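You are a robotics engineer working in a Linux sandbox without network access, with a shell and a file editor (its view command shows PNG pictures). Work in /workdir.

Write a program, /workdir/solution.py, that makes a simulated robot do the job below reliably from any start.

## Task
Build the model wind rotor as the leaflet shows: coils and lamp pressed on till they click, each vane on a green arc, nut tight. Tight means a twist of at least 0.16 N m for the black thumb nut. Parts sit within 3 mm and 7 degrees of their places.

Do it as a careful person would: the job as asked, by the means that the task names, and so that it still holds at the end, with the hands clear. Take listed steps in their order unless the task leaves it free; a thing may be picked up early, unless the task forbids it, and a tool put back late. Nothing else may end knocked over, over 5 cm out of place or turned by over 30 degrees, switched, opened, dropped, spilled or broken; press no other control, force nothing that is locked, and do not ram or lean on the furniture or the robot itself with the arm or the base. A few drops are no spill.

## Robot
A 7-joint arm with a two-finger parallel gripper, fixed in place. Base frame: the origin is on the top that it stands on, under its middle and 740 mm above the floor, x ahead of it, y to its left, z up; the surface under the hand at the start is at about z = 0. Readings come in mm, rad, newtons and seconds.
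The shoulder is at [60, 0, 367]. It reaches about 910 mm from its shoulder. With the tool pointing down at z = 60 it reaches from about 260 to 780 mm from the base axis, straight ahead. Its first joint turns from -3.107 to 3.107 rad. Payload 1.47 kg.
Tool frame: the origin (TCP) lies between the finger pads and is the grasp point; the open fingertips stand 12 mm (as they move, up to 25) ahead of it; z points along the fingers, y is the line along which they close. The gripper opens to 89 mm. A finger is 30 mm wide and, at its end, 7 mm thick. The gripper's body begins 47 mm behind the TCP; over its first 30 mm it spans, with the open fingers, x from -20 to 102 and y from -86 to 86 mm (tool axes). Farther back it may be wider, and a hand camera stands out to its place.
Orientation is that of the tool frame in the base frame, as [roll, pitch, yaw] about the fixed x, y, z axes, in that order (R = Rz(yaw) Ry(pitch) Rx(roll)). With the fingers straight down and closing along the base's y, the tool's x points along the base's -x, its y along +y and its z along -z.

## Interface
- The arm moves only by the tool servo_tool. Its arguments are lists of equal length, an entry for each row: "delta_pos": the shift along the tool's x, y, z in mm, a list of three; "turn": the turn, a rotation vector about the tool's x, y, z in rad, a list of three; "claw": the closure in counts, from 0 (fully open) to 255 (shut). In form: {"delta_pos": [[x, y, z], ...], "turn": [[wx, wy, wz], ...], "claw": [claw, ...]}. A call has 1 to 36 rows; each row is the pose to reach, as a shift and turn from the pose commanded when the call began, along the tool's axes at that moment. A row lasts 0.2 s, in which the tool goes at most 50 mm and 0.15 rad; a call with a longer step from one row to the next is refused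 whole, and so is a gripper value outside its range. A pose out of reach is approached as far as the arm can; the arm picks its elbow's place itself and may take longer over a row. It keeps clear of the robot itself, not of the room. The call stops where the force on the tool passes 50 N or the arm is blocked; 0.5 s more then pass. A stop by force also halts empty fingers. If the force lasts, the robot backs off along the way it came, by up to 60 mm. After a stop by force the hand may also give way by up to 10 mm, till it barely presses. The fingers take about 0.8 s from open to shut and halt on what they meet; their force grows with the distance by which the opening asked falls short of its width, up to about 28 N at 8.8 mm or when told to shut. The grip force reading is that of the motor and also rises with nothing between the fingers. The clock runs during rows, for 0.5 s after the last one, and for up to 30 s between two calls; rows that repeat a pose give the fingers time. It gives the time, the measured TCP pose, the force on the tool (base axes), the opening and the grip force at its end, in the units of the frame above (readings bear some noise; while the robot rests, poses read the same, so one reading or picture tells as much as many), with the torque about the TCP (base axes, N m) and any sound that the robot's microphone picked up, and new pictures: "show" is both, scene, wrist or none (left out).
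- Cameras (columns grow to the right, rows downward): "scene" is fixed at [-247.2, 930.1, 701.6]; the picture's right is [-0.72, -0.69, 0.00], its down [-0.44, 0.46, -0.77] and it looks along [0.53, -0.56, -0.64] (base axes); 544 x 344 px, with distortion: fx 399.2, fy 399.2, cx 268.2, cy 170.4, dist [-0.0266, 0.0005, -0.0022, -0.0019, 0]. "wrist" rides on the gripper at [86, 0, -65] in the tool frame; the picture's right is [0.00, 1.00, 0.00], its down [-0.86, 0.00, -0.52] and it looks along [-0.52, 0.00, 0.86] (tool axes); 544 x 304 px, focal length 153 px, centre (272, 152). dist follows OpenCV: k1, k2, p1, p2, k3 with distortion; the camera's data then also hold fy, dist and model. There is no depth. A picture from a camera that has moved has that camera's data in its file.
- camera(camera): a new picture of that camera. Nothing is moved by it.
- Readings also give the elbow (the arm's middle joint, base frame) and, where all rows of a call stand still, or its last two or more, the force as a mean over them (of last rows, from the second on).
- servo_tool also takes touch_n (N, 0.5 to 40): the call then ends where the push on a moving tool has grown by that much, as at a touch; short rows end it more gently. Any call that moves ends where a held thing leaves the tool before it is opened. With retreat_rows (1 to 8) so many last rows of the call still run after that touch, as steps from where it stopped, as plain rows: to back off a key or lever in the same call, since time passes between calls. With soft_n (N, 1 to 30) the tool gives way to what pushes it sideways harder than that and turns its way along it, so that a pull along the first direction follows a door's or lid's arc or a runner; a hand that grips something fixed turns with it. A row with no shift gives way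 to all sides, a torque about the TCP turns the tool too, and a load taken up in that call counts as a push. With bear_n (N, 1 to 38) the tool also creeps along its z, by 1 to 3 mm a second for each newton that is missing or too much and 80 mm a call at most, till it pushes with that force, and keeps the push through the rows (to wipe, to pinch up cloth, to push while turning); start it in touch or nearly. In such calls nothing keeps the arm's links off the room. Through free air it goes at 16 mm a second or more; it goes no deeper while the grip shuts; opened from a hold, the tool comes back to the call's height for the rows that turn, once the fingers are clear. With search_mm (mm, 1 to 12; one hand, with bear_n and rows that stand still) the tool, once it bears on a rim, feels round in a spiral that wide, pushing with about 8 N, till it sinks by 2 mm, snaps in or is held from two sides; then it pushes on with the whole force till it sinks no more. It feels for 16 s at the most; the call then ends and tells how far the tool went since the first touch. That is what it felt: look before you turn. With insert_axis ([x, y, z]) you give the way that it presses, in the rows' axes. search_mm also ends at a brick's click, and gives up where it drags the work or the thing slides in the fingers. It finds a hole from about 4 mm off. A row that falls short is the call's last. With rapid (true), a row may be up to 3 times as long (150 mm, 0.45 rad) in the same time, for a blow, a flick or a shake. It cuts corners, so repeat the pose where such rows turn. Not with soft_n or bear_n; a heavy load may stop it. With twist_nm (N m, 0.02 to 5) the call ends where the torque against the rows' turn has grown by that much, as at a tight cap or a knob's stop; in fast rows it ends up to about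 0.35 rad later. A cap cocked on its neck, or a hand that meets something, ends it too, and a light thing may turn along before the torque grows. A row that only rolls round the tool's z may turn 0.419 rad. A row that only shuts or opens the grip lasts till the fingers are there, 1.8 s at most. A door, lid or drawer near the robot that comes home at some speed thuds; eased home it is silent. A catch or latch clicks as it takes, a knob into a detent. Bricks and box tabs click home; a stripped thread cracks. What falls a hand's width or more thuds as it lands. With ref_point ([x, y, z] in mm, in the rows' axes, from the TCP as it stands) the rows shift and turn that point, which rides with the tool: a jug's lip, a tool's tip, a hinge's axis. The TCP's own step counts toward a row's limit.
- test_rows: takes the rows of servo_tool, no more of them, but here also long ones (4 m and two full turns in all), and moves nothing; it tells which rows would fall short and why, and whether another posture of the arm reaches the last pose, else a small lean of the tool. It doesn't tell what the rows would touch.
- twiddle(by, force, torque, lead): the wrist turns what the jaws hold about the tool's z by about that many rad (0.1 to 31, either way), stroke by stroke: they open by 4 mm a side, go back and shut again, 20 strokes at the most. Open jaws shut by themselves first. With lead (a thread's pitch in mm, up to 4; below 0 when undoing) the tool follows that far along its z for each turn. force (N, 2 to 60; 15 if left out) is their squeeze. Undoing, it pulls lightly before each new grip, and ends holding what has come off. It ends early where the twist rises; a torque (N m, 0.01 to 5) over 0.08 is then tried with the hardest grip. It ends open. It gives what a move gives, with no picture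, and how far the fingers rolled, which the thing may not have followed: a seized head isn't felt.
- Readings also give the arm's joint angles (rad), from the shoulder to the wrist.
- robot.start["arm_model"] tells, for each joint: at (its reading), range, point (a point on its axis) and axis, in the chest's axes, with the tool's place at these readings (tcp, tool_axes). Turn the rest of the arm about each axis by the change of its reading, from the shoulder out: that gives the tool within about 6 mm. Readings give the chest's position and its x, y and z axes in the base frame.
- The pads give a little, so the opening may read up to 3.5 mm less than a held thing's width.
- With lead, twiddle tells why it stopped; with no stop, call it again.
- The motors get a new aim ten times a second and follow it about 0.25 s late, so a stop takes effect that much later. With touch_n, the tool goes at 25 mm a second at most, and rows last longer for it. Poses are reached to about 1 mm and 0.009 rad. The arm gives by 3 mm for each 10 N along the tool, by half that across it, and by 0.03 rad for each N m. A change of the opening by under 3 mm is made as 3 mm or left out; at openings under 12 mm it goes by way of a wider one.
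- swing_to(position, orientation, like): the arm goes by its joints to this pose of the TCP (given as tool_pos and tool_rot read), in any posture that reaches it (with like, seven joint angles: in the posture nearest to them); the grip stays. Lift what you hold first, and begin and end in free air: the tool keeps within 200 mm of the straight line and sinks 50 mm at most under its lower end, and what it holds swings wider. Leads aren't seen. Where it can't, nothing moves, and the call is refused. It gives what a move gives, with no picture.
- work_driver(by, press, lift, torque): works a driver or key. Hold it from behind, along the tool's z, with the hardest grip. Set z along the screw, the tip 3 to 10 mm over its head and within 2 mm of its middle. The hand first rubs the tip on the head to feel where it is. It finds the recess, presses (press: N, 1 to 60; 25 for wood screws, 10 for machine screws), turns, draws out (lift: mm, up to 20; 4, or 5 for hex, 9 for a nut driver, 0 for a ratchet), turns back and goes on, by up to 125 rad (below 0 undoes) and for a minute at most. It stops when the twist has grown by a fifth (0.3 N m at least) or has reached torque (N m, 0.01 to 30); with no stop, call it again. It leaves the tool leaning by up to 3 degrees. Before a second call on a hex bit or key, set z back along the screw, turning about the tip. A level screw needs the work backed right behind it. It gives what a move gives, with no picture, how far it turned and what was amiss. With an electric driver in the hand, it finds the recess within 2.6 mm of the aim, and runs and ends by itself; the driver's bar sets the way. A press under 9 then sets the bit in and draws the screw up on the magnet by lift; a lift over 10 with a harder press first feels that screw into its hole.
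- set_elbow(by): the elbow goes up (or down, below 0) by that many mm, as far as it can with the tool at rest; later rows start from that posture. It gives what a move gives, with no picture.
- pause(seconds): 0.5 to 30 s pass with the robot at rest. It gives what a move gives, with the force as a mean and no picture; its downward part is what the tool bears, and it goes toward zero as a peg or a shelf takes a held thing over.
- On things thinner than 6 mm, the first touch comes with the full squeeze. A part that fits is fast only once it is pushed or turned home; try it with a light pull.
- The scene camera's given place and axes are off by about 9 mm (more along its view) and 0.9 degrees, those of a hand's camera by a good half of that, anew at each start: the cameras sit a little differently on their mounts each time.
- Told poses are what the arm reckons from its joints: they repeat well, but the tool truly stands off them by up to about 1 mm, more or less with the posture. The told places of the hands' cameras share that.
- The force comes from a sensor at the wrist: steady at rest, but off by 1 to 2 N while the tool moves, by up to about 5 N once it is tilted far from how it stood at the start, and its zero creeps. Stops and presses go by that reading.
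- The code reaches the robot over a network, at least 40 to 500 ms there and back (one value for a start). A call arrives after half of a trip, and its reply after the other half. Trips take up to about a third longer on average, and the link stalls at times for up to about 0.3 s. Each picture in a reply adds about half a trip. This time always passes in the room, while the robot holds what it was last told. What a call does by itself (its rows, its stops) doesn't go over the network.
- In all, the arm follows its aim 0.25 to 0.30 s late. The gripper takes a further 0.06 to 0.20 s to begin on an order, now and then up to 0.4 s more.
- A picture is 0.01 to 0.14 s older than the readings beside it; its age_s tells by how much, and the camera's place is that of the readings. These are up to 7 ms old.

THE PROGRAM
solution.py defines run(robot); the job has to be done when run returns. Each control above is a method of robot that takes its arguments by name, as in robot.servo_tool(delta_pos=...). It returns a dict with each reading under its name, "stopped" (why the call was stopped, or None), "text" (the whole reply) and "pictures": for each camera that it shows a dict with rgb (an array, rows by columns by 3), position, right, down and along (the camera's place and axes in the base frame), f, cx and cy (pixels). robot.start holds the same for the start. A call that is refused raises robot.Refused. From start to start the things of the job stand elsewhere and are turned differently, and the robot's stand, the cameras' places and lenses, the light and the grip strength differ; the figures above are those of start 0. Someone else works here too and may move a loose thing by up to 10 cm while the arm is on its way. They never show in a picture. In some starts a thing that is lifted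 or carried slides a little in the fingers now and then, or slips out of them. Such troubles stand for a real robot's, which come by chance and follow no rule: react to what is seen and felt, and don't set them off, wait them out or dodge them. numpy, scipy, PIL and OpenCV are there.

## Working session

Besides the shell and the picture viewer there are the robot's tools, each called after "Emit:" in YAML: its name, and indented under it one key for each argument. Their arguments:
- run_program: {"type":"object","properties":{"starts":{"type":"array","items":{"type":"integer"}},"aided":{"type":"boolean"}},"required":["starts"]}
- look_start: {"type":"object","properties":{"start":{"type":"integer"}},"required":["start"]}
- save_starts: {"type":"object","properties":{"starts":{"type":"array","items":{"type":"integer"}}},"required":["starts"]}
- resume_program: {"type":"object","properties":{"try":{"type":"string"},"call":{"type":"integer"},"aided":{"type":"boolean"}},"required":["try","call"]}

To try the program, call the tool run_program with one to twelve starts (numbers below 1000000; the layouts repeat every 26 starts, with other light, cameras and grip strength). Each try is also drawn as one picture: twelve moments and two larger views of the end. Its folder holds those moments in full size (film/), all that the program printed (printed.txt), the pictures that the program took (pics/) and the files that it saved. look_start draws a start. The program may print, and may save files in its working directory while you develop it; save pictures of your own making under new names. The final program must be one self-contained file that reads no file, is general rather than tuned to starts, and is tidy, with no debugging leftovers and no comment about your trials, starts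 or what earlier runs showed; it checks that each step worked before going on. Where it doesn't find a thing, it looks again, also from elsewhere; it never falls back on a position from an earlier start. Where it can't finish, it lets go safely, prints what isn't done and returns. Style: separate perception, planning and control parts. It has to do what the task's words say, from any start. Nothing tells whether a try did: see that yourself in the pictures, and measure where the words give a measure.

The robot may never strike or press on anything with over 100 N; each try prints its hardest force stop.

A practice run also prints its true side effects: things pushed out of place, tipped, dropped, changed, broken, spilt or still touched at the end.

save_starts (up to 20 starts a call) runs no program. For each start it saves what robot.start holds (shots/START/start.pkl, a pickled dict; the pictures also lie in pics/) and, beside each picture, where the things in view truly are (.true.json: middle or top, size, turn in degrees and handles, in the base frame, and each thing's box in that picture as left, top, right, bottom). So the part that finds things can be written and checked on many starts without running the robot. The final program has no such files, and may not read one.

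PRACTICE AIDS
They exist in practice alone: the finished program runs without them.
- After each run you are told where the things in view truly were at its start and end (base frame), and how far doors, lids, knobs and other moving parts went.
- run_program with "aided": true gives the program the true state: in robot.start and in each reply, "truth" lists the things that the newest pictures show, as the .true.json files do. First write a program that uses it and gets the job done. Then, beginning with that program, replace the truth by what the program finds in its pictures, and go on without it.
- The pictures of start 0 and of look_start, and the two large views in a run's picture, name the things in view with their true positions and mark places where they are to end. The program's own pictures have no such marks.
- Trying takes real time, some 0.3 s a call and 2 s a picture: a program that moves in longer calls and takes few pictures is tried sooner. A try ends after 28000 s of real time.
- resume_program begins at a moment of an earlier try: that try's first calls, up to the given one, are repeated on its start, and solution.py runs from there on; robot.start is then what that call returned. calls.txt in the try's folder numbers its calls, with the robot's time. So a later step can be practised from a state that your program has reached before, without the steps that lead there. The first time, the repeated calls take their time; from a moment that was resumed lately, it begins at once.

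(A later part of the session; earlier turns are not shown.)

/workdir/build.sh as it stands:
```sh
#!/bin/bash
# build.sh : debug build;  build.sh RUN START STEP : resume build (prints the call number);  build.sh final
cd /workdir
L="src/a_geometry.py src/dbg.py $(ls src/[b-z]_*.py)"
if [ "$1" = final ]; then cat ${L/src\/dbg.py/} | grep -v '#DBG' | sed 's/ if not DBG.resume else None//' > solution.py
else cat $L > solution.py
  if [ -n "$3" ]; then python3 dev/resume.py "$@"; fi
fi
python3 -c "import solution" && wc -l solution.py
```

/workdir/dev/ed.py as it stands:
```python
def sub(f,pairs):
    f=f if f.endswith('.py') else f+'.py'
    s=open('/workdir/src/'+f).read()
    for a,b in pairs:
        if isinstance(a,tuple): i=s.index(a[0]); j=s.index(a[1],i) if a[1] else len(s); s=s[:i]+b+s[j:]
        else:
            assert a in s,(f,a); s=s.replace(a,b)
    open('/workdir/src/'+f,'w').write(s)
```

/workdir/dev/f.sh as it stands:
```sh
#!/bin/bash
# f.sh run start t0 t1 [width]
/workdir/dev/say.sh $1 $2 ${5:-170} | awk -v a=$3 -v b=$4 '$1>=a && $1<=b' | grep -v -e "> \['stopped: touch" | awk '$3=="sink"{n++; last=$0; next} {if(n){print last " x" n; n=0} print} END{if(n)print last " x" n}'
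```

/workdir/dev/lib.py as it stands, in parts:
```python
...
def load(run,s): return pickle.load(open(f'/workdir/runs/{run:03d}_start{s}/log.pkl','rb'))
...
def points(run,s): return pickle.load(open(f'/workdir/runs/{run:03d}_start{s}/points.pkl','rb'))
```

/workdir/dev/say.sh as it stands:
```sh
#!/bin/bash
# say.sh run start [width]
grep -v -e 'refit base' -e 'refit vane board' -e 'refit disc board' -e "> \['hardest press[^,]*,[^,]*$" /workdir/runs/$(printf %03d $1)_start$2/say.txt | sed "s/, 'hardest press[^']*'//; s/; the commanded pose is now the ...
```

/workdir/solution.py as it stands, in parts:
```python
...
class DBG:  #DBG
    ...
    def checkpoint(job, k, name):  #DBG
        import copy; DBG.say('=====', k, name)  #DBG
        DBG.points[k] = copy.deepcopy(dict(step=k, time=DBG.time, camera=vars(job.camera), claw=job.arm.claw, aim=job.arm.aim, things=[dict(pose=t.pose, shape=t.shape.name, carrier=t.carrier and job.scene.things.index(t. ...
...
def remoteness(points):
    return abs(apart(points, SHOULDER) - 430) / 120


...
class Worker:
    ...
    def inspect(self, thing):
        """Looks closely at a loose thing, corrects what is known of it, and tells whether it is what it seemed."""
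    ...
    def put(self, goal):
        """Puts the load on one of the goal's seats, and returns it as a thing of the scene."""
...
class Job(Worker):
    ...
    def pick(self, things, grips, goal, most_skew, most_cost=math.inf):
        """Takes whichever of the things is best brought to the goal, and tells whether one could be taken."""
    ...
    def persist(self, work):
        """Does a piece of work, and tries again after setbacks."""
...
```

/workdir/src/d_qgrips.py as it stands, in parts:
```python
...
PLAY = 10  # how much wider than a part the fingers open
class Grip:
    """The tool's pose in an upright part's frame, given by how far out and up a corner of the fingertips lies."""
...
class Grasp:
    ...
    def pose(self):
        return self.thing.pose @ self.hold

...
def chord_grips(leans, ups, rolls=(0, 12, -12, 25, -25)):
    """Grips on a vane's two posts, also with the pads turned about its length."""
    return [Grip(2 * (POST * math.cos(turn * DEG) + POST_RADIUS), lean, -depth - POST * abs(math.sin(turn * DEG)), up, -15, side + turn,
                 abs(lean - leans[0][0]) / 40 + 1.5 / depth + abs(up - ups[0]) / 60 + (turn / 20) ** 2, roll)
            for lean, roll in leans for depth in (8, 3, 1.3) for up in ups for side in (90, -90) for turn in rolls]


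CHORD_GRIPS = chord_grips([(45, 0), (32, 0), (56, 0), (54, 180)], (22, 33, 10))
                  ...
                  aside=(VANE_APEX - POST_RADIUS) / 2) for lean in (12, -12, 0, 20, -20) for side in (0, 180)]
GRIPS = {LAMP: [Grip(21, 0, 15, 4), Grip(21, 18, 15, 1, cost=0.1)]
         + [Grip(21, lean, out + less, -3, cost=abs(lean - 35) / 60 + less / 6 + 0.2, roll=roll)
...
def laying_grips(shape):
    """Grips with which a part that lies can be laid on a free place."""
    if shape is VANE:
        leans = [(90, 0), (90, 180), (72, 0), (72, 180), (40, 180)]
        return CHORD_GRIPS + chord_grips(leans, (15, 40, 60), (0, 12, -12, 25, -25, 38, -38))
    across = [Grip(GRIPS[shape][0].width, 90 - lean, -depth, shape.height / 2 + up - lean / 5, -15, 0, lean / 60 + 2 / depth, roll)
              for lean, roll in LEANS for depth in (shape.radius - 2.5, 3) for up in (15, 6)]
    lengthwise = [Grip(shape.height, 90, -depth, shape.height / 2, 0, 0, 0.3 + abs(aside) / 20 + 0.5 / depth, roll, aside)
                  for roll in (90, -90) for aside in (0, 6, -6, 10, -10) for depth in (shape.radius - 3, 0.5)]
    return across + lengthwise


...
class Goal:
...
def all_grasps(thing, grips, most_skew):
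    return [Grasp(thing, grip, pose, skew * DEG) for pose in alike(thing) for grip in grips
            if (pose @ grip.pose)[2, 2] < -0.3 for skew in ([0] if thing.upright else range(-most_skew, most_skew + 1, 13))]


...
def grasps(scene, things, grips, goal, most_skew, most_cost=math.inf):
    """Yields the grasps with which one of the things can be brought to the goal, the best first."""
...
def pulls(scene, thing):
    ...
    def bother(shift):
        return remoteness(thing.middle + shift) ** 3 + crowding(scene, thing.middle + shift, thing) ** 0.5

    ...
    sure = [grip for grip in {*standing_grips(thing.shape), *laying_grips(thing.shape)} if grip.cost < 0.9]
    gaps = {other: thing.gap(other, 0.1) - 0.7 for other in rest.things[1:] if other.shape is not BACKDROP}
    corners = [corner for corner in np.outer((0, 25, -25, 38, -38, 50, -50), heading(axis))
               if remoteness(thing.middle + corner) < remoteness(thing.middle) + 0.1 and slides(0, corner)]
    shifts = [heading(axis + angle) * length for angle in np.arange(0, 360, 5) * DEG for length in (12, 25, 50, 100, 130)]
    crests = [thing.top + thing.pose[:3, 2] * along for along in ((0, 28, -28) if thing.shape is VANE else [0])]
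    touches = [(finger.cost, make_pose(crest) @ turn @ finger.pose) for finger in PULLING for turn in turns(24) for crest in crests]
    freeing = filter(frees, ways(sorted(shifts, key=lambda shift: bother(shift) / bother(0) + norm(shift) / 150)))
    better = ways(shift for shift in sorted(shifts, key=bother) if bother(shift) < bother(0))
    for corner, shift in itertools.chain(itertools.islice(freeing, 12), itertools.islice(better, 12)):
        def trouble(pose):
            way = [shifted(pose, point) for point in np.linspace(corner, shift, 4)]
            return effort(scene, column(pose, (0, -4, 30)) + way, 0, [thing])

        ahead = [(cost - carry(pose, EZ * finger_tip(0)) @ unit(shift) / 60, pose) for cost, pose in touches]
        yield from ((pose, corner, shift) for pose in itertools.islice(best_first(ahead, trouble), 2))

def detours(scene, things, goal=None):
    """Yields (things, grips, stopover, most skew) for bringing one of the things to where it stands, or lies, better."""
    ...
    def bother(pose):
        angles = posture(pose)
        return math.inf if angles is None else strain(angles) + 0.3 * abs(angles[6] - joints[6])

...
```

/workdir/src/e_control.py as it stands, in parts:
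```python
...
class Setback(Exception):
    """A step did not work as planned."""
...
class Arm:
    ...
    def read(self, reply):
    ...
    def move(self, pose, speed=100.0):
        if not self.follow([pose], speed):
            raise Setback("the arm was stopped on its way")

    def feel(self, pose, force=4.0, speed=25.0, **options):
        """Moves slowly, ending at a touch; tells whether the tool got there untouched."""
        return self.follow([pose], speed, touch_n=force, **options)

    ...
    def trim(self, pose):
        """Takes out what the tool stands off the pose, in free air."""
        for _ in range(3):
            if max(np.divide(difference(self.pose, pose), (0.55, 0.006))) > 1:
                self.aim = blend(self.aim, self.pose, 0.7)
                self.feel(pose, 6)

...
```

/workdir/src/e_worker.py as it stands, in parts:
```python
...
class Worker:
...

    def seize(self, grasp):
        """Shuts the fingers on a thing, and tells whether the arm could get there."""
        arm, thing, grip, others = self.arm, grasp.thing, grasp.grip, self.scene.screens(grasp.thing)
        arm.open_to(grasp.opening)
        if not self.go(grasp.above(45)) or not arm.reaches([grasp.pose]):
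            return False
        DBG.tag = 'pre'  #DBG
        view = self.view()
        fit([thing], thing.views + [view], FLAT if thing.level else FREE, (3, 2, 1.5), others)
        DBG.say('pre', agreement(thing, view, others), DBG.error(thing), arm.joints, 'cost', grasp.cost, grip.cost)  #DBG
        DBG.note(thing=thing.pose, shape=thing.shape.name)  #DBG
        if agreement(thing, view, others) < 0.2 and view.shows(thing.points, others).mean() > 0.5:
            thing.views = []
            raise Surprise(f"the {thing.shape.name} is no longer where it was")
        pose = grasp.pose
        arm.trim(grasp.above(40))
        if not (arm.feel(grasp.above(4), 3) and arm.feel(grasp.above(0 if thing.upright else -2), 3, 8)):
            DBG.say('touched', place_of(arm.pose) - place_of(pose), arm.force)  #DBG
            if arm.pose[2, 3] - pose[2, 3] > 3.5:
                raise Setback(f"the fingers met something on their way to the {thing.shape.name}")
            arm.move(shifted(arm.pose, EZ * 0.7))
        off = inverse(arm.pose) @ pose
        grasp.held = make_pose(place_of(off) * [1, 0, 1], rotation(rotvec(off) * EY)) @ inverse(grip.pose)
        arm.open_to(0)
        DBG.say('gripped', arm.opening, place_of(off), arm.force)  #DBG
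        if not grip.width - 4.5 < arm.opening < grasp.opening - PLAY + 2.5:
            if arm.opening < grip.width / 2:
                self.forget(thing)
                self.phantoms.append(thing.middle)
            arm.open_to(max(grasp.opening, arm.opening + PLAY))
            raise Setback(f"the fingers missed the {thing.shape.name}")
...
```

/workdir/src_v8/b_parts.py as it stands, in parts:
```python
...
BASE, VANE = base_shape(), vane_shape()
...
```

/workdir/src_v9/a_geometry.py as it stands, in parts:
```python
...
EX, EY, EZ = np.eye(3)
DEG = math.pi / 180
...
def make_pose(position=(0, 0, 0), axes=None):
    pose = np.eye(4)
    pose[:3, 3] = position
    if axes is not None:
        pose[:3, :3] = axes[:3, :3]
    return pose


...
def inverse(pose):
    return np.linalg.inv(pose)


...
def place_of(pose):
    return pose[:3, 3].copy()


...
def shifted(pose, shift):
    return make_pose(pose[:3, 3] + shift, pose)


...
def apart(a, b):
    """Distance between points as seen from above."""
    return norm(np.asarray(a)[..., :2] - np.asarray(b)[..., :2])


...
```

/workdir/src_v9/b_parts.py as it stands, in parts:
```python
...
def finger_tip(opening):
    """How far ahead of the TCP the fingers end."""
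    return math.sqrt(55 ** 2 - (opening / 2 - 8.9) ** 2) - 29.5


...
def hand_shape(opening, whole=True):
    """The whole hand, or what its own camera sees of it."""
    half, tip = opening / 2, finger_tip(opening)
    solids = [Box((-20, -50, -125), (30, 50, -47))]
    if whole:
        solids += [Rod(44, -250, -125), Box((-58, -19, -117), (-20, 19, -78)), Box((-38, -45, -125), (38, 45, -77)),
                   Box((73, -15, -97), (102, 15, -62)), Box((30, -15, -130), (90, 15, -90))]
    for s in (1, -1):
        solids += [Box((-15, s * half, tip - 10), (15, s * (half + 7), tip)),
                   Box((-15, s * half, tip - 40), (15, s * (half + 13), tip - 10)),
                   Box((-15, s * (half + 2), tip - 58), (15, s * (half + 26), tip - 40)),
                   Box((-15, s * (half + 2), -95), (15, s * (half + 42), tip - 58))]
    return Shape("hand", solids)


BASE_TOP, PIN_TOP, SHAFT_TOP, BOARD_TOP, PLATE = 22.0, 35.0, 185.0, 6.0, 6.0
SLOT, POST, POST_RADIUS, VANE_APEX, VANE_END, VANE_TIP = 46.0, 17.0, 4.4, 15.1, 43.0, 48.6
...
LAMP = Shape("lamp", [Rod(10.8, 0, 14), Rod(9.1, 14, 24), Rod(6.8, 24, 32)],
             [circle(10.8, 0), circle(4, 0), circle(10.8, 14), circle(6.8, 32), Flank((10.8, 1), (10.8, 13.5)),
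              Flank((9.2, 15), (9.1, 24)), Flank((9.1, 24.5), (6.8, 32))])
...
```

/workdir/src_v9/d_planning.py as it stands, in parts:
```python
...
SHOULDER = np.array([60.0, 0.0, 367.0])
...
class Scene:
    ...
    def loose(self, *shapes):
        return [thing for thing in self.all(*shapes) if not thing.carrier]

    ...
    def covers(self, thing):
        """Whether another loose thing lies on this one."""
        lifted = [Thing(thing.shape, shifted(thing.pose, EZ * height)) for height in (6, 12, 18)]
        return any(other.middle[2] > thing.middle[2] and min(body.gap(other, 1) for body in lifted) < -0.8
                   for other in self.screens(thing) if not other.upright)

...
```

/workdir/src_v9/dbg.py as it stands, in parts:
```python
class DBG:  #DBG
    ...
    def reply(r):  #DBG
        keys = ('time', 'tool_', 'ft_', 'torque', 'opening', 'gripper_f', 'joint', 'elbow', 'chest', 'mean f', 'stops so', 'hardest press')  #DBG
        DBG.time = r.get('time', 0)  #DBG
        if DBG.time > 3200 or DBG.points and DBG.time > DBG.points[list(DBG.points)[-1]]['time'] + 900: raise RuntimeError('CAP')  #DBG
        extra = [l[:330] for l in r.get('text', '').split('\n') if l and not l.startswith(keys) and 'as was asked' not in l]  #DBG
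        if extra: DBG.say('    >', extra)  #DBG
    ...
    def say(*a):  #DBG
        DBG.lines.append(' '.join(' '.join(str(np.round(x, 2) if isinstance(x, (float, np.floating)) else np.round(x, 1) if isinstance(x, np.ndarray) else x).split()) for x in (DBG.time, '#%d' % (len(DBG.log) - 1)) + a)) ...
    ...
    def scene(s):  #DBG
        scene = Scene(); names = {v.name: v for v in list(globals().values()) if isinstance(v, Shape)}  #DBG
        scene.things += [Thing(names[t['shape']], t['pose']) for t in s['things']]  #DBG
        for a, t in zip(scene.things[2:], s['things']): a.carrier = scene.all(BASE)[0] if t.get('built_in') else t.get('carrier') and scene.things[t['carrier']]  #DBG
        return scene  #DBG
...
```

```bash
cd /workdir && cp -r src src_v10; for s in 155 164 136 137 139 140 141; do echo == $s; grep -E 'SETBACK|hanging|STOPPED' runs/032_start$s/say.txt | cut -c1-170; done;  dev/f.sh 32 156 1530 2440 150 | grep -E "pull|inspect|gripped|SETB|====|round|track" | head -100
```

```text
== 155
193.9 #33 SETBACK a part was not where it had been
305.6 #44 SETBACK the fingers missed the lamp
1205.4 #108 hanging [0. 0. 0.] [ 0. -0. 0.] ERR[-0.9 1.3 1.7] yaw -1.8 tilt 5
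1383.2 #119 hanging [-1. -0. 0.9] [-0. 3.4 -0. ] ERR[-0.1 0.2 1.7] yaw 0.1 tilt 3
1507.9 #126 SETBACK the vane doesn't stand in its holder
1521.8 #128 SETBACK there is no way to the vane's place
1538.2 #130 SETBACK a part slipped out of the fingers
1856.7 #153 SETBACK a part was not where it had been
1971.0 #164 SETBACK the fingers missed the vane
2024.7 #169 SETBACK the fingers missed the vane
2330.4 #197 SETBACK the fingers met something on their way to the thumb nut
== 164
396.5 #36 SETBACK a part slipped out of the fingers
455.1 #46 SETBACK a part slipped out of the fingers
592.8 #58 SETBACK a part slipped out of the fingers
1282.7 #112 SETBACK a part slipped out of the fingers
1458.1 #127 SETBACK the fingers missed the vane
1751.3 #161 SETBACK a part was not where it had been
1923.4 #176 SETBACK a part slipped out of the fingers
== 136
214.9 #34 SETBACK a part was not where it had been
697.9 #77 SETBACK there is no way to the white plate's place
948.5 #92 SETBACK the vane's pins didn't find the holder
1099.1 #103 SETBACK a part was not where it had been
== 137
817.5 #70 SETBACK a part slipped out of the fingers
875.3 #78 SETBACK a part slipped out of the fingers
== 139
560.8 #49 SETBACK the arm was stopped on its way
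== 140
481.7 #40 SETBACK a part slipped out of the fingers
1262.0 #104 hanging [-0.1 -0.2 -9.9] [-0. 2.3 -0. ] ERR[0.9 0.2 0.7] yaw 2.4 tilt 177
1415.1 #117 hanging [-0. -0. 0.] [-0. 0. -0.] ERR[-2.5 2.2 1.9] yaw 1.2 tilt 175
1570.7 #117 SETBACK the vane's pins didn't find their holes
== 141
1544 #139 inspect vane -> vane 0.72 [477.3 724.8 15.2] [-0.4 -1.4 -0.4]  ERR[0.3 -0.2 0.2] yaw 0.8 tilt 90
1565 #139 pull [448.8 723.1 54.7] [0.1 0.6 -0.8] [-0 0 0] [-125.4 34.4 0 ]
1575 #139 pulled [-93.6 26.4 -9.2] [-1 0.2 0.5]
1585 #141 inspect vane -> vane 0.51 [402.8 744 16 ] [19.2 -7.2 0.9]  ERR[-8.2 2 3 ] yaw 0.6 tilt 90
1605 #141 pull [374.8 741.8 55.5] [-0 0.6 -0.8] [-0 -0 0] [-129.6 10.1 0 ]
1617 #141 pulled [-97.6 7.9 -11.4] [-1 0.2 0.4]
1628 #143 inspect vane -> vane 0.04 [310.1 742.1 21.9] [5.3 -9.3 6 ]  ERR[-43.9 3.1 8.9] yaw -0.6 tilt 90
1655 #148 inspect vane -> vane 0.79 [354.7 739.1 13 ] [-0 -0.4 0.8]  ERR[0.7 0.1 0 ] yaw -0.3 tilt 90
1663 #150 inspect collar -> collar 0.76 [269.2 660.8 10.5] [0.1 -0 0 ] level ERR[0.2 -0.2 -0.5] tilt 0
1676 #151 gripped 21.3 [0.1 0.4 -0.4] [-0.2 0.6 0.3]
1702 #154 inspect vane -> vane 0.81 [354.8 739 12.6] [0 -0.1 -0.6]  ERR[0.8 -0 -0.4] yaw -0.4 tilt 90
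1723 #154 pull [328.3 743.2 52.2] [0.1 0.3 -0.9] [0 0 0] [-50 2.1 0 ]
1729 #154 pulled [-48.9 2.7 -1 ] [0.8 0.3 4.1]
1740 #156 inspect vane -> vane 0.8 [304.5 739.4 12.6] [-1.3 -2 -0.7]  ERR[0.5 -0.6 -0.4] yaw 0.0 tilt 90
1760 #156 pull [276.5 744.5 51.7] [-0 0.3 -0.9] [0 0 0] [-24.9 1.7 0 ]
1764 #156 pulled [-24.2 1.8 -0.6] [0.4 0 3.6]
1774 #158 inspect vane -> vane 0.77 [280.9 740.6 13.2] [1.1 -0.3 0.1]  ERR[0.9 0.6 0.2] yaw -0.4 tilt 90
1794 #158 pull [252.9 745.9 51.7] [-0 0.3 -0.9] [0 0 0] [-12 0.9 0 ]
1798 #158 pulled [-10.9 1.3 -0.9] [0 -0.2 3.3]
1808 #160 inspect vane -> vane 0.77 [269.4 739.7 13.2] [-0.3 -1.3 0.1]  ERR[0.4 0.7 0.2] yaw -0.3 tilt 90
1829 #160 pull [241.4 745 52.1] [-0 0.3 -0.9] [0 0 0] [-24.9 1.9 0 ]
1834 #160 pulled [-24 1.7 -1.1] [-0.4 0.3 3 ]
1843 #162 inspect vane -> vane 0.77 [245.2 740.5 13.3] [0 -0.7 0.2]  ERR[0.2 0.5 0.3] yaw -0.4 tilt 90
1862 #162 pull [217.2 745.9 51.9] [-0 0.3 -0.9] [0 0 0] [-12 0.9 0 ]
1865 #162 pulled [-11.1 1 -1 ] [0.4 0.2 3.7]
1875 #164 inspect vane -> vane 0.76 [233.5 739.4 13.3] [0 -1.2 0.1]  ERR[0.5 0.4 0.3] yaw -0.4 tilt 90
1892 #164 pull [205.5 744.7 51.8] [-0 0.3 -0.9] [-25 -0.3 -0 ] [-24.2 6.2 0 ]
1897 #164 pulled [-23.4 6 -1.5] [-0.9 -0.9 3.6]
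1907 #166 inspect vane -> vane 0.77 [212.8 740.3 13.1] [3.2 -4.3 -0.1]  ERR[0.8 0.3 0.1] yaw -0.3 tilt 90
1923 #166 pull [184.8 745.6 51.8] [-0 0.3 -0.9] [0 0 0] [-11.8 1.9 0 ]
1927 #166 pulled [-11 2.1 -1 ] [0.6 1 3.1]
1937 #168 inspect vane -> vane 0.74 [211.1 739.9 13.7] [9.9 -1.9 0.6]  ERR[0.1 -0.1 0.7] yaw 0.4 tilt 90
1954 #168 pull [241.9 745.5 52.8] [0.2 0.3 -0.9] [0 0 0] [11.8 2.4 0 ]
1958 #168 pulled [12.4 2.7 -2.1] [-1.2 -0.2 3.4]
1969 #170 inspect vane -> vane 0.79 [222.3 740.6 13.7] [-0.8 -1 -0.5]  ERR[0.3 0.6 0.7] yaw -0.7 tilt 90
1986 #170 pull [194.3 746 52.3] [-0 0.3 -0.9] [0 0 0] [-12 1 0]
1990 #170 pulled [-10.4 1.1 -1.4] [0.2 1 3.2]
1999 #172 inspect vane -> vane 0.71 [212 740.9 14.3] [0.9 -0.4 0.8]  ERR[1 0.9 1.3] yaw -0.2 tilt 90
2016 #172 pull [242.8 746.1 52.9] [0.2 0.3 -0.9] [0 0 0] [11.9 1.2 0 ]
2020 #172 pulled [11.6 1.7 -2.1] [-1.4 -0.4 4.3]
2021 #172 SETBACK the vane didn't get into the hand the right way
2027 #174 round vane 2 0.81 [-0.3 -3.3 -3 ] ERR[0.2 -0.1 -1.8] yaw 0.4 tilt 90
2037 #176 inspect vane -> vane 0.78 [223.3 739.4 13.6] [0.1 0.4 -0.2]  ERR[0.3 0.4 0.6] yaw 0.4 tilt 90
2054 #176 pull [195.3 744.7 52.2] [-0 0.3 -0.9] [0 0 0] [-11.6 3 0 ]
2058 #176 pulled [-10.5 3.1 -1.4] [0 0 3.5]
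2067 #178 inspect vane -> vane 0.75 [213.6 740.1 13.1] [1 -2.2 -0.4]  ERR[0.6 0.1 0.1] yaw -0.2 tilt 90
2084 #178 pull [241.6 746.1 51.6] [-0 0.3 -0.9] [0 0 0] [11.9 1.2 0 ]
2088 #178 pulled [12.1 1.7 -1 ] [-1.7 0.7 4 ]
2097 #180 inspect vane -> vane 0.76 [225 740.4 13.2] [0.2 -1 0.2]  ERR[1 0.4 0.2] yaw -0.4 tilt 90
2114 #180 pull [197 745.7 51.9] [-0 0.3 -0.9] [0 0 0] [-12 0.9 0 ]
2117 #180 pulled [-11.2 1.1 -1.1] [-0.3 0 3.3]
2127 #182 inspect vane -> vane 0.78 [213.3 740.6 13.1] [-0 0.2 0 ]  ERR[0.3 0.6 0.1] yaw -0.3 tilt 90
2143 #182 pull [241.3 746.6 51.6] [-0 0.3 -0.9] [0 0 0] [11.9 1.2 0 ]
2147 #182 pulled [10.9 1.2 -0.8] [-2 0.8 3.2]
2156 #184 inspect vane -> vane 0.76 [223.6 740.4 13.5] [-0.5 -0.9 0.5]  ERR[0.6 0.4 0.5] yaw 0.3 tilt 90
2173 #184 pull [195.6 745.9 52.2] [-0 0.3 -0.9] [0 0 0] [-12 1 0]
2177 #184 pulled [-11 1.7 -1.4] [0.2 0.6 3 ]
2186 #186 inspect vane -> vane 0.76 [211.9 740 12.8] [-0.3 -1.2 -0.6]  ERR[-0.1 0 -0.2] yaw -0.2 tilt 90
2202 #186 pull [183.9 745.3 51.8] [-0 0.3 -0.9] [25 0.3 0 ] [-11.6 3 0 ]
2209 #186 pulled [-10.8 3.1 -1 ] [0.7 1.4 2.9]
2218 #188 inspect vane -> vane 0.78 [211.3 740.6 12.9] [10.4 -2.2 0.1]  ERR[0.3 0.6 -0.1] yaw 0.3 tilt 90
2235 #188 pull [183.3 745.6 52.1] [-0 0.3 -0.9] [0 0 0] [-11.9 1.8 0 ]
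2239 #188 pulled [-10.8 2.2 -1.6] [0.7 0.9 2.7]
2248 #190 inspect vane -> vane 0.75 [210.7 739.6 13.5] [10.7 -3.2 0.1]  ERR[0.7 0.6 0.5] yaw -0.4 tilt 90
2268 #190 pull [181.3 743.8 52.3] [-0.1 0.3 -0.9] [0 0 0] [-11.9 1.6 0 ]
2272 #190 pulled [-10.3 1.6 -1.4] [0.4 1.6 2.7]
2281 #192 inspect vane -> vane 0.75 [210.4 739.5 13.9] [10.5 -1.4 0.5]  ERR[0.4 0.5 0.9] yaw 0.4 tilt 90
2302 #192 pull [181 743.7 52.6] [-0.1 0.3 -0.9] [38 1.6 0 ] [-11.9 1.6 0 ]
2311 #192 pulled [-11.5 1.9 -1.3] [0.1 0.9 2.8]
2321 #194 inspect vane -> vane 0.76 [210.6 740.3 13.8] [11.2 -0.4 -0.1]  ERR[0.6 0.3 0.8] yaw 0.5 tilt 90
2340 #194 pull [182.6 745.3 52.8] [-0 0.3 -0.9] [38 0.9 0 ] [-11.9 1.8 0 ]
2349 #194 pulled [-9.6 1.8 -2.1] [1.1 1 3.5]
2359 #196 inspect vane -> vane 0.78 [209.2 740.5 13.2] [8 -1.7 -0.5]  ERR[0.2 0.5 0.2] yaw 0.3 tilt 90
2377 #196 pull [237.2 746.8 52.3] [-0 0.3 -0.9] [0 0 0] [11.8 2.3 0 ]
2380 #196 pulled [11.4 2.4 -1.6] [-2.1 0.2 3.8]
2390 #198 inspect vane -> vane 0.77 [219.8 740.4 13.3] [-0.8 -2.3 -0.4]  ERR[0.8 0.4 0.3] yaw -0.2 tilt 90
2408 #198 pull [191.8 745.7 51.9] [-0 0.3 -0.9] [0 0 0] [-12 0.9 0 ]
2412 #198 pulled [-11.2 1.3 -0.8] [0.6 0.5 3.7]
2422 #200 inspect vane -> vane 0.76 [209.9 740.9 13.3] [1 -0.1 0.1]  ERR[0.9 -0.1 0.3] yaw 0.1 tilt 90
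2437 #200 ===== 17 end
```

```bash
cd /workdir && cat > /tmp/e.py <<'E'
exec(open('/workdir/dev/ed.py').read())
sub('b_parts',[('(opening / 2 - 8.9) ** 2','(min(opening, WIDEST) / 2 - 8.9) ** 2'),
('half, tip = opening / 2, finger_tip(opening)','half, tip = min(opening, WIDEST) / 2, finger_tip(opening)'),
('BASE_TOP, PIN_TOP, SHAFT_TOP,','WIDEST = 89  # the gripper\'s opening\nBASE_TOP, PIN_TOP, SHAFT_TOP,')])
sub('d_qgrips',[('''GRIPS = {LAMP:''','''END_GRIPS = [Grip(2 * VANE_END, 90, 0, 0, 0, 90 + turn, 0.9 + abs(turn) / 200, roll, 5.5 + 15 * abs(math.sin(turn * DEG)))
             for turn in range(-60, 61, 15) for roll in (90, -90)]
GRIPS = {LAMP:'''),
('return CHORD_GRIPS + chord_grips(leans,','return CHORD_GRIPS + END_GRIPS + chord_grips(leans,'),
('''            if (pose @ grip.pose)[2, 2] < -0.3 for skew in ([0] if thing.upright else range(-most_skew, most_skew + 1, 13))]''',
'''            if (pose @ grip.pose)[2, 2] < -0.3
            for skew in ([0] if thing.upright or grip.width > WIDEST - 2 * PLAY else range(-most_skew, most_skew + 1, 13))]'''),
('if bother(shift) < bother(0))','if bother(shift) < 0.9 * bother(0))')])
sub('e_worker',[(('''        pose = grasp.pose
        arm.trim(grasp.above(40))''','''        grasp.held ='''),'''        arm.trim(grasp.above(40))
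        if not any(self.straddle(grasp, aside) for aside in ((0, 1.4, -1.4) if grip in END_GRIPS else [0])):
            raise Setback(f"the fingers met something on their way to the {thing.shape.name}")
        off = inverse(arm.pose) @ grasp.pose
'''),
('''    def seize(self, grasp):''','''    def straddle(self, grasp, aside):
        """Lowers the open fingers round a thing, that far off its middle, and tells whether they got down."""
        def above(distance):
            return grasp.above(distance) @ make_pose(EY * aside)

        arm = self.arm
        if grasp.opening > WIDEST:
            arm.feel(above(16), 3)
            arm.trim(above(16))
        if arm.feel(above(4), 3) and arm.feel(above(0 if grasp.thing.upright else -2), 3, 8):
            return True
        DBG.say('touched', aside, place_of(arm.pose) - place_of(grasp.pose), arm.force, arm.reply['torque'])  #DBG
        down = arm.pose[2, 3] - grasp.pose[2, 3] <= 3.5
        arm.move(shifted(arm.pose, EZ * 0.7))
        return down

    def seize(self, grasp):''')])
E
python3 /tmp/e.py; cat dev/drill.py; cat > /tmp/t26.py <<'E'
exec(open('/workdir/dev/lib.py').read())
for a in [(32,156,17),(31,130,12),(31,130,13),(32,164,10),(32,136,10)]:
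  sc=DBG.scene(points(*a[:2])[a[2]])
  for t in sc.loose(VANE):
    t0=time.time(); out=None
    for mc in (1.3,math.inf):
        for k,d in enumerate(detours(sc,[t])):
            g=out or next(grasps(sc,*d,mc),None)
            if g and not out: out=g; print(a,t.middle,'r %.0f'%apart(t.middle,SHOULDER),mc,k,'cost %.2f'%g.cost,g.grip in END_GRIPS,g.pose[:3,2],'%.0fs'%(time.time()-t0))
    if not out: print(a,t.middle,'none',sc.covers(t))
E
OMP_NUM_THREADS=1 timeout 500 python3 /tmp/t26.py
```

```text
def _trial(job):
    for k, shape in enumerate((TUBE, BEARING)):
        DBG.checkpoint(job, 1 + 2 * k, 'lay ' + shape.name)

        def lay():
            if not job.load:
                thing = job.scene.loose(shape)[0]
                seats = [spot @ turn @ lying_poses(shape)[0] @ roll for spot in free_spots(job.scene, thing.middle) for turn in turns(8) for roll in turns(2)]
                if not job.pick([thing], standing_grips(shape), Goal(job.scene.table, seats, 6, 6), 0):
                    raise Setback('no way to lay')
            job.forget(job.put(job.load.goal))

        def back():
            job.fetch(shape, job.on_shaft(shape))
            DBG.say('FETCHED', shape.name)
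            job.set_down()

        try:
            job.persist(lay)
            DBG.checkpoint(job, 2 + 2 * k, 'back ' + shape.name)
            job.persist(back)
        except Setback as why:
            print('drill', shape.name, why)


DBG.trial = _trial
(32, 156, 17) [209.87 740.87  13.36] r 756 1.3 1 cost 1.05 True [-0.01  0.34 -0.94] 2s
(31, 130, 12) [480.13 729.23  15.42] none False
(31, 130, 12) [329.29 717.52  18.15] r 766 1.3 1 cost 0.99 True [ 0.12  0.36 -0.93] 1s
(31, 130, 13) [354.68 709.16  17.93] r 768 1.3 1 cost 0.98 True [ 0.13  0.35 -0.93] 2s
(32, 164, 10) [ 715.34 -490.9    15.34] r 819 inf 0 cost 1.90 False [ 0.61 -0.01 -0.8 ] 2s
(32, 164, 10) [ 426.52 -428.86   20.4 ] none True
(32, 164, 10) [ 742.42 -375.91   17.49] r 779 1.3 0 cost 0.20 False [ 0.56  0.1  -0.82] 1s
(32, 164, 10) [ 479.21 -431.69   29.04] r 602 1.3 1 cost 1.12 True [-0.2   0.01 -0.98] 1s
(32, 136, 10) [663.12 168.    16.33] r 626 1.3 0 cost 0.71 False [ 0.54 -0.45 -0.71] 0s
(32, 136, 10) [715.49  54.54  17.59] r 658 1.3 1 cost 1.15 True [ 0.41 -0.3  -0.86] 1s
(32, 136, 10) [570.73 214.79  16.96] r 554 1.3 0 cost 0.76 False [-0.19 -0.54 -0.82] 1s
(32, 136, 10) [830.14 190.04  23.16] r 793 1.3 0 cost 0.56 False [ 0.52 -0.24 -0.82] 1s
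```

```bash
cd /workdir && cat > dev/drill2.py <<'E'


def _trial(job):
    for k, vane in enumerate(sorted(job.scene.loose(VANE), key=lambda vane: -remoteness(vane.middle))):
        DBG.checkpoint(job, 1 + k, 'lay')

        def lay():
            if not job.load:
                if vane not in job.scene.things:
                    return
                goal = list(detours(job.scene, [vane]))[1][2]
                grips = END_GRIPS if k % 2 == 0 else END_GRIPS[:6] + END_GRIPS[-6:]
                if not (job.pick([vane], grips, goal, 0) or job.pick([vane], END_GRIPS, goal, 0)):
                    return DBG.say('NO END GRIP', vane.middle, vane.pose[:3, 1])
            job.inspect(job.put(job.load.goal))
            DBG.say('LAID')

        try:
            job.persist(lay)
        except Setback as why:
            print('drill', why)


ATTEMPTS = 3
DBG.trial = _trial
E
./build.sh && cat dev/drill2.py >> solution.py
```

```text
2615 solution.py
```

Emit:
run_program:
  starts: [156,164,136,130]
  aided: true

```text
start 156: the program ran to its end; ended at 255 s after 190 calls; force stops 0; side effects: none; picture: runs/033_start156/film.png
truly, at the start (base frame, mm): rotor base middle [327.0, 267.0, 92.0], turned -4.0 degrees; brass bearing middle [262.0, 701.0, 17.0], turned 134.0 degrees; black magnet disc middle [305.0, -91.0, 20.0], turned -87.0 degrees; white rotor plate middle [223.0, 28.0, 15.0], turned -87.0 degrees; green rotor plate middle [375.0, 35.0, 15.0], turned -87.0 degrees; spacer tube middle [398.0, -136.0, 41.0], turned 166.0 degrees; red collar middle [268.0, 659.0, 11.0], turned 167.0 degrees; rotor vane middle [329.0, 715.0, 18.0], turned 74.0 degrees; rotor vane middle [394.0, 447.0, 18.0], turned 27.0 degrees; rotor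 vane middle [477.0, 725.0, 15.0], turned -91.0 degrees; rotor vane middle [435.0, 601.0, 18.0], turned -94.0 degrees; copper coil middle [91.0, 649.0, 9.0], turned 85.0 degrees; copper coil middle [214.0, 672.0, 15.0], turned 37.0 degrees; copper coil middle [183.0, 566.0, 15.0], turned 12.0 degrees; copper coil middle [200.0, 505.0, 15.0], turned 90.0 degrees; yellow signal lamp middle [286.0, 479.0, 16.0], turned 86.0 degrees
truly, at the end (base frame, mm): rotor base middle [327.0, 267.0, 92.0], turned -4.0 degrees; brass bearing middle [262.0, 701.0, 17.0], turned 134.0 degrees; black magnet disc middle [305.0, -91.0, 20.0], turned -87.0 degrees; white rotor plate middle [223.0, 28.0, 15.0], turned -87.0 degrees; green rotor plate middle [375.0, 35.0, 15.0], turned -87.0 degrees; spacer tube middle [398.0, -136.0, 41.0], turned 166.0 degrees; red collar middle [268.0, 659.0, 11.0], turned 167.0 degrees; rotor vane middle [64.0, 455.0, 10.0], turned 90.0 degrees; rotor vane middle [66.0, 546.0, 10.0], turned 119.0 degrees; rotor vane middle [477.0, 725.0, 15.0], turned -91.0 degrees; rotor vane middle [80.0, 349.0, 10.0], turned -90.0 degrees; copper coil middle [91.0, 649.0, 9.0], turned 85.0 degrees; copper coil middle [214.0, 672.0, 15.0], turned 37.0 degrees; copper coil middle [183.0, 566.0, 15.0], turned 12.0 degrees; copper coil middle [200.0, 505.0, 15.0], turned 90.0 degrees; yellow signal lamp middle [286.0, 479.0, 16.0], turned 86.0 degrees
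Not built in: lamp, coil, coil, coil, coil, bearing, magnet disc, white plate, spacer tube, vane, vane, vane, vane, green plate, collar, thumb nut.

start 164: the program ran to its end; ended at 275 s after 148 calls; force stops 0; side effects: none; picture: runs/033_start164/film.png
truly, at the start (base frame, mm): rotor base middle [261.0, -327.0, 92.0], turned 54.0 degrees; brass bearing middle [704.0, -280.0, 17.0], turned -145.0 degrees; black magnet disc middle [-112.0, -297.0, 20.0], turned -178.0 degrees; white rotor plate middle [8.0, -216.0, 15.0], turned -178.0 degrees; green rotor plate middle [14.0, -368.0, 15.0], turned -178.0 degrees; spacer tube middle [-153.0, -424.0, 41.0], turned 44.0 degrees; red collar middle [625.0, -265.0, 11.0], turned -180.0 degrees; rotor vane middle [742.0, -376.0, 18.0], turned 98.0 degrees; rotor vane middle [428.0, -430.0, 16.0], turned 89.0 degrees; rotor vane middle [714.0, -490.0, 15.0], turned 76.0 degrees; rotor vane middle [480.0, -432.0, 28.0], turned -23.0 degrees; copper coil middle [605.0, -69.0, 9.0], turned -26.0 degrees; copper coil middle [708.0, -196.0, 15.0], turned 108.0 degrees; copper coil middle [530.0, -84.0, 9.0], turned -65.0 degrees; copper coil middle [478.0, -88.0, 9.0], turned -154.0 degrees; yellow signal lamp middle [479.0, -249.0, 16.0], turned 159.0 degrees
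truly, at the end (base frame, mm): rotor base middle [261.0, -327.0, 92.0], turned 54.0 degrees; brass bearing middle [704.0, -280.0, 17.0], turned -145.0 degrees; black magnet disc middle [-112.0, -297.0, 20.0], turned -178.0 degrees; white rotor plate middle [8.0, -216.0, 15.0], turned -178.0 degrees; green rotor plate middle [14.0, -368.0, 15.0], turned -178.0 degrees; spacer tube middle [-153.0, -424.0, 41.0], turned 44.0 degrees; red collar middle [625.0, -265.0, 11.0], turned -180.0 degrees; rotor vane middle [742.0, -376.0, 18.0], turned 98.0 degrees; rotor vane middle [382.0, -116.0, 10.0], turned 44.0 degrees; rotor vane middle [714.0, -490.0, 15.0], turned 76.0 degrees; rotor vane middle [441.0, 21.0, 10.0], turned 0.0 degrees; copper coil middle [605.0, -69.0, 9.0], turned -26.0 degrees; copper coil middle [708.0, -196.0, 15.0], turned 108.0 degrees; copper coil middle [530.0, -84.0, 9.0], turned -65.0 degrees; copper coil middle [478.0, -88.0, 9.0], turned -154.0 degrees; yellow signal lamp middle [479.0, -249.0, 16.0], turned 159.0 degrees
Not built in: lamp, coil, coil, coil, coil, bearing, magnet disc, white plate, spacer tube, vane, vane, vane, vane, green plate, collar, thumb nut.

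start 136: the program ran to its end; ended at 236 s after 184 calls; force stops 0; side effects: none; picture: runs/033_start136/film.png
truly, at the start (base frame, mm): rotor base middle [401.0, -28.0, 92.0], turned -18.0 degrees; brass bearing middle [672.0, 297.0, 17.0], turned -135.0 degrees; black magnet disc middle [152.0, -285.0, 20.0], turned -129.0 degrees; white rotor plate middle [172.0, -142.0, 15.0], turned -129.0 degrees; green rotor plate middle [289.0, -239.0, 15.0], turned -129.0 degrees; spacer tube middle [226.0, -368.0, 41.0], turned -129.0 degrees; red collar middle [629.0, 254.0, 11.0], turned -135.0 degrees; rotor vane middle [717.0, 55.0, 13.0], turned -33.0 degrees; rotor vane middle [571.0, 214.0, 16.0], turned -17.0 degrees; rotor vane middle [835.0, 187.0, 19.0], turned -114.0 degrees; rotor vane middle [663.0, 168.0, 16.0], turned -131.0 degrees; copper coil middle [480.0, 402.0, 9.0], turned 33.0 degrees; copper coil middle [517.0, 348.0, 9.0], turned 147.0 degrees; copper coil middle [477.0, 302.0, 9.0], turned 6.0 degrees; copper coil middle [494.0, 235.0, 15.0], turned 147.0 degrees; yellow signal lamp middle [598.0, 164.0, 17.0], turned -85.0 degrees
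truly, at the end (base frame, mm): rotor base middle [401.0, -28.0, 92.0], turned -18.0 degrees; brass bearing middle [672.0, 297.0, 17.0], turned -135.0 degrees; black magnet disc middle [152.0, -285.0, 20.0], turned -129.0 degrees; white rotor plate middle [172.0, -142.0, 15.0], turned -129.0 degrees; green rotor plate middle [289.0, -239.0, 15.0], turned -129.0 degrees; spacer tube middle [226.0, -368.0, 41.0], turned -129.0 degrees; red collar middle [629.0, 254.0, 11.0], turned -135.0 degrees; rotor vane middle [274.0, 321.0, 10.0], turned -79.0 degrees; rotor vane middle [441.0, 142.0, 10.0], turned 26.0 degrees; rotor vane middle [835.0, 187.0, 19.0], turned -114.0 degrees; rotor vane middle [365.0, 229.0, 10.0], turned -131.0 degrees; copper coil middle [480.0, 402.0, 9.0], turned 33.0 degrees; copper coil middle [517.0, 348.0, 9.0], turned 147.0 degrees; copper coil middle [477.0, 302.0, 9.0], turned 6.0 degrees; copper coil middle [494.0, 235.0, 15.0], turned 147.0 degrees; yellow signal lamp middle [594.0, 164.0, 16.0], turned -166.0 degrees
Not built in: lamp, coil, coil, coil, coil, bearing, magnet disc, white plate, spacer tube, vane, vane, vane, vane, green plate, collar, thumb nut.

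start 130: the program ran to its end; ended at 330 s after 188 calls; force stops 0; side effects: none; picture: runs/033_start130/film.png
truly, at the start (base frame, mm): rotor base middle [327.0, 267.0, 92.0], turned -4.0 degrees; brass bearing middle [262.0, 701.0, 17.0], turned 134.0 degrees; black magnet disc middle [305.0, -91.0, 20.0], turned -87.0 degrees; white rotor plate middle [223.0, 28.0, 15.0], turned -87.0 degrees; green rotor plate middle [375.0, 35.0, 15.0], turned -87.0 degrees; spacer tube middle [398.0, -136.0, 41.0], turned 166.0 degrees; red collar middle [268.0, 659.0, 11.0], turned 167.0 degrees; rotor vane middle [329.0, 715.0, 18.0], turned 74.0 degrees; rotor vane middle [394.0, 447.0, 18.0], turned 27.0 degrees; rotor vane middle [477.0, 725.0, 15.0], turned -91.0 degrees; rotor vane middle [436.0, 601.0, 18.0], turned -94.0 degrees; copper coil middle [91.0, 649.0, 9.0], turned 85.0 degrees; copper coil middle [214.0, 672.0, 15.0], turned 37.0 degrees; copper coil middle [183.0, 566.0, 15.0], turned 12.0 degrees; copper coil middle [200.0, 505.0, 15.0], turned 90.0 degrees; yellow signal lamp middle [286.0, 479.0, 16.0], turned 86.0 degrees
truly, at the end (base frame, mm): rotor base middle [327.0, 267.0, 92.0], turned -4.0 degrees; brass bearing middle [262.0, 701.0, 17.0], turned 134.0 degrees; black magnet disc middle [305.0, -91.0, 20.0], turned -87.0 degrees; white rotor plate middle [223.0, 28.0, 15.0], turned -87.0 degrees; green rotor plate middle [375.0, 35.0, 15.0], turned -87.0 degrees; spacer tube middle [398.0, -136.0, 41.0], turned 166.0 degrees; red collar middle [268.0, 659.0, 11.0], turned 167.0 degrees; rotor vane middle [64.0, 455.0, 10.0], turned 70.0 degrees; rotor vane middle [81.0, 544.0, 10.0], turned 75.0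 degrees; rotor vane middle [477.0, 725.0, 15.0], turned -91.0 degrees; rotor vane middle [80.0, 350.0, 10.0], turned -90.0 degrees; copper coil middle [91.0, 649.0, 9.0], turned 85.0 degrees; copper coil middle [214.0, 672.0, 15.0], turned 37.0 degrees; copper coil middle [183.0, 566.0, 15.0], turned 12.0 degrees; copper coil middle [200.0, 505.0, 15.0], turned 90.0 degrees; yellow signal lamp middle [286.0, 479.0, 16.0], turned 86.0 degrees
Not built in: lamp, coil, coil, coil, coil, bearing, magnet disc, white plate, spacer tube, vane, vane, vane, vane, green plate, collar, thumb nut.
```

```bash
cd /workdir && cp -r src src_v11 && cat build.sh && grep -E "touched|SETBACK|gripped" runs/033_start*/say.txt | cut -c1-200 | head -40; dev/f.sh 32 139 520 580 | cut -c1-220 | head -50
```

```text
#!/bin/bash
# build.sh : debug build;  build.sh RUN START STEP : resume build (prints the call number);  build.sh final
cd /workdir
L="src/a_geometry.py src/dbg.py $(ls src/[b-z]_*.py)"
if [ "$1" = final ]; then cat ${L/src\/dbg.py/} | grep -v '#DBG' | sed 's/ if not DBG.resume else None//' > solution.py
else cat $L > solution.py
  if [ -n "$3" ]; then python3 dev/resume.py "$@"; fi
fi
python3 -c "import solution" && wc -l solution.py
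runs/033_start130/say.txt:174.4 #22 gripped 84.9 [ 1.3 -0.2 -1.4] [ 0.5 -0.3 1. ]
runs/033_start130/say.txt:243.6 #28 gripped 84.9 [ 0.5 -0.2 -2.3] [-0.1 -0.5 0.5]
runs/033_start130/say.txt:299.6 #34 gripped 84.9 [-0.8 0.1 -2.3] [-0.3 -0.1 0.1]
runs/033_start136/say.txt:138.3 #22 gripped 84.8 [-1. -0.2 -1.3] [-1. 0.4 1.2]
runs/033_start136/say.txt:178.8 #28 gripped 84.8 [-0.3 -0.2 -2.7] [-0.4 -0.2 0.3]
runs/033_start136/say.txt:216.3 #34 gripped 84.8 [-0.5 -0.4 -1.9] [ 1.4 -0.2 0.4]
runs/033_start156/say.txt:139.9 #22 gripped 84.7 [ 0.6 0. -1.9] [-0.5 0.3 0.4]
runs/033_start156/say.txt:187.8 #28 gripped 84.7 [ 0.9 -0. -2.5] [-0.2 0.3 0. ]
runs/033_start156/say.txt:231.1 #34 gripped 84.7 [-0.3 0.1 -1.5] [-0.7 -2.1 2.6]
runs/033_start164/say.txt:174.4 #22 gripped 84.8 [-0.5 0.6 -2.1] [-0.2 0. 0.1]
runs/033_start164/say.txt:235.9 #28 gripped 84.8 [ 1.5 -0.2 -1.1] [-0.1 -0.9 1.8]
533 #49 track base 0.41 0.73 [-1.2 1.5 0 ] ERR[0.7 -0.2 0.5] yaw 0.1 tilt 0
559 #49 > ['heard: snap']
559 #49 press [0 -0.6 -3.7] [-2.6 -1.9 36.1] -0.84
560 #49 > ['stopped in row 3: the force on the tool passed its limit at 57 N (the readings are from after the stop)']
560 #49 SETBACK the arm was stopped on its way
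```

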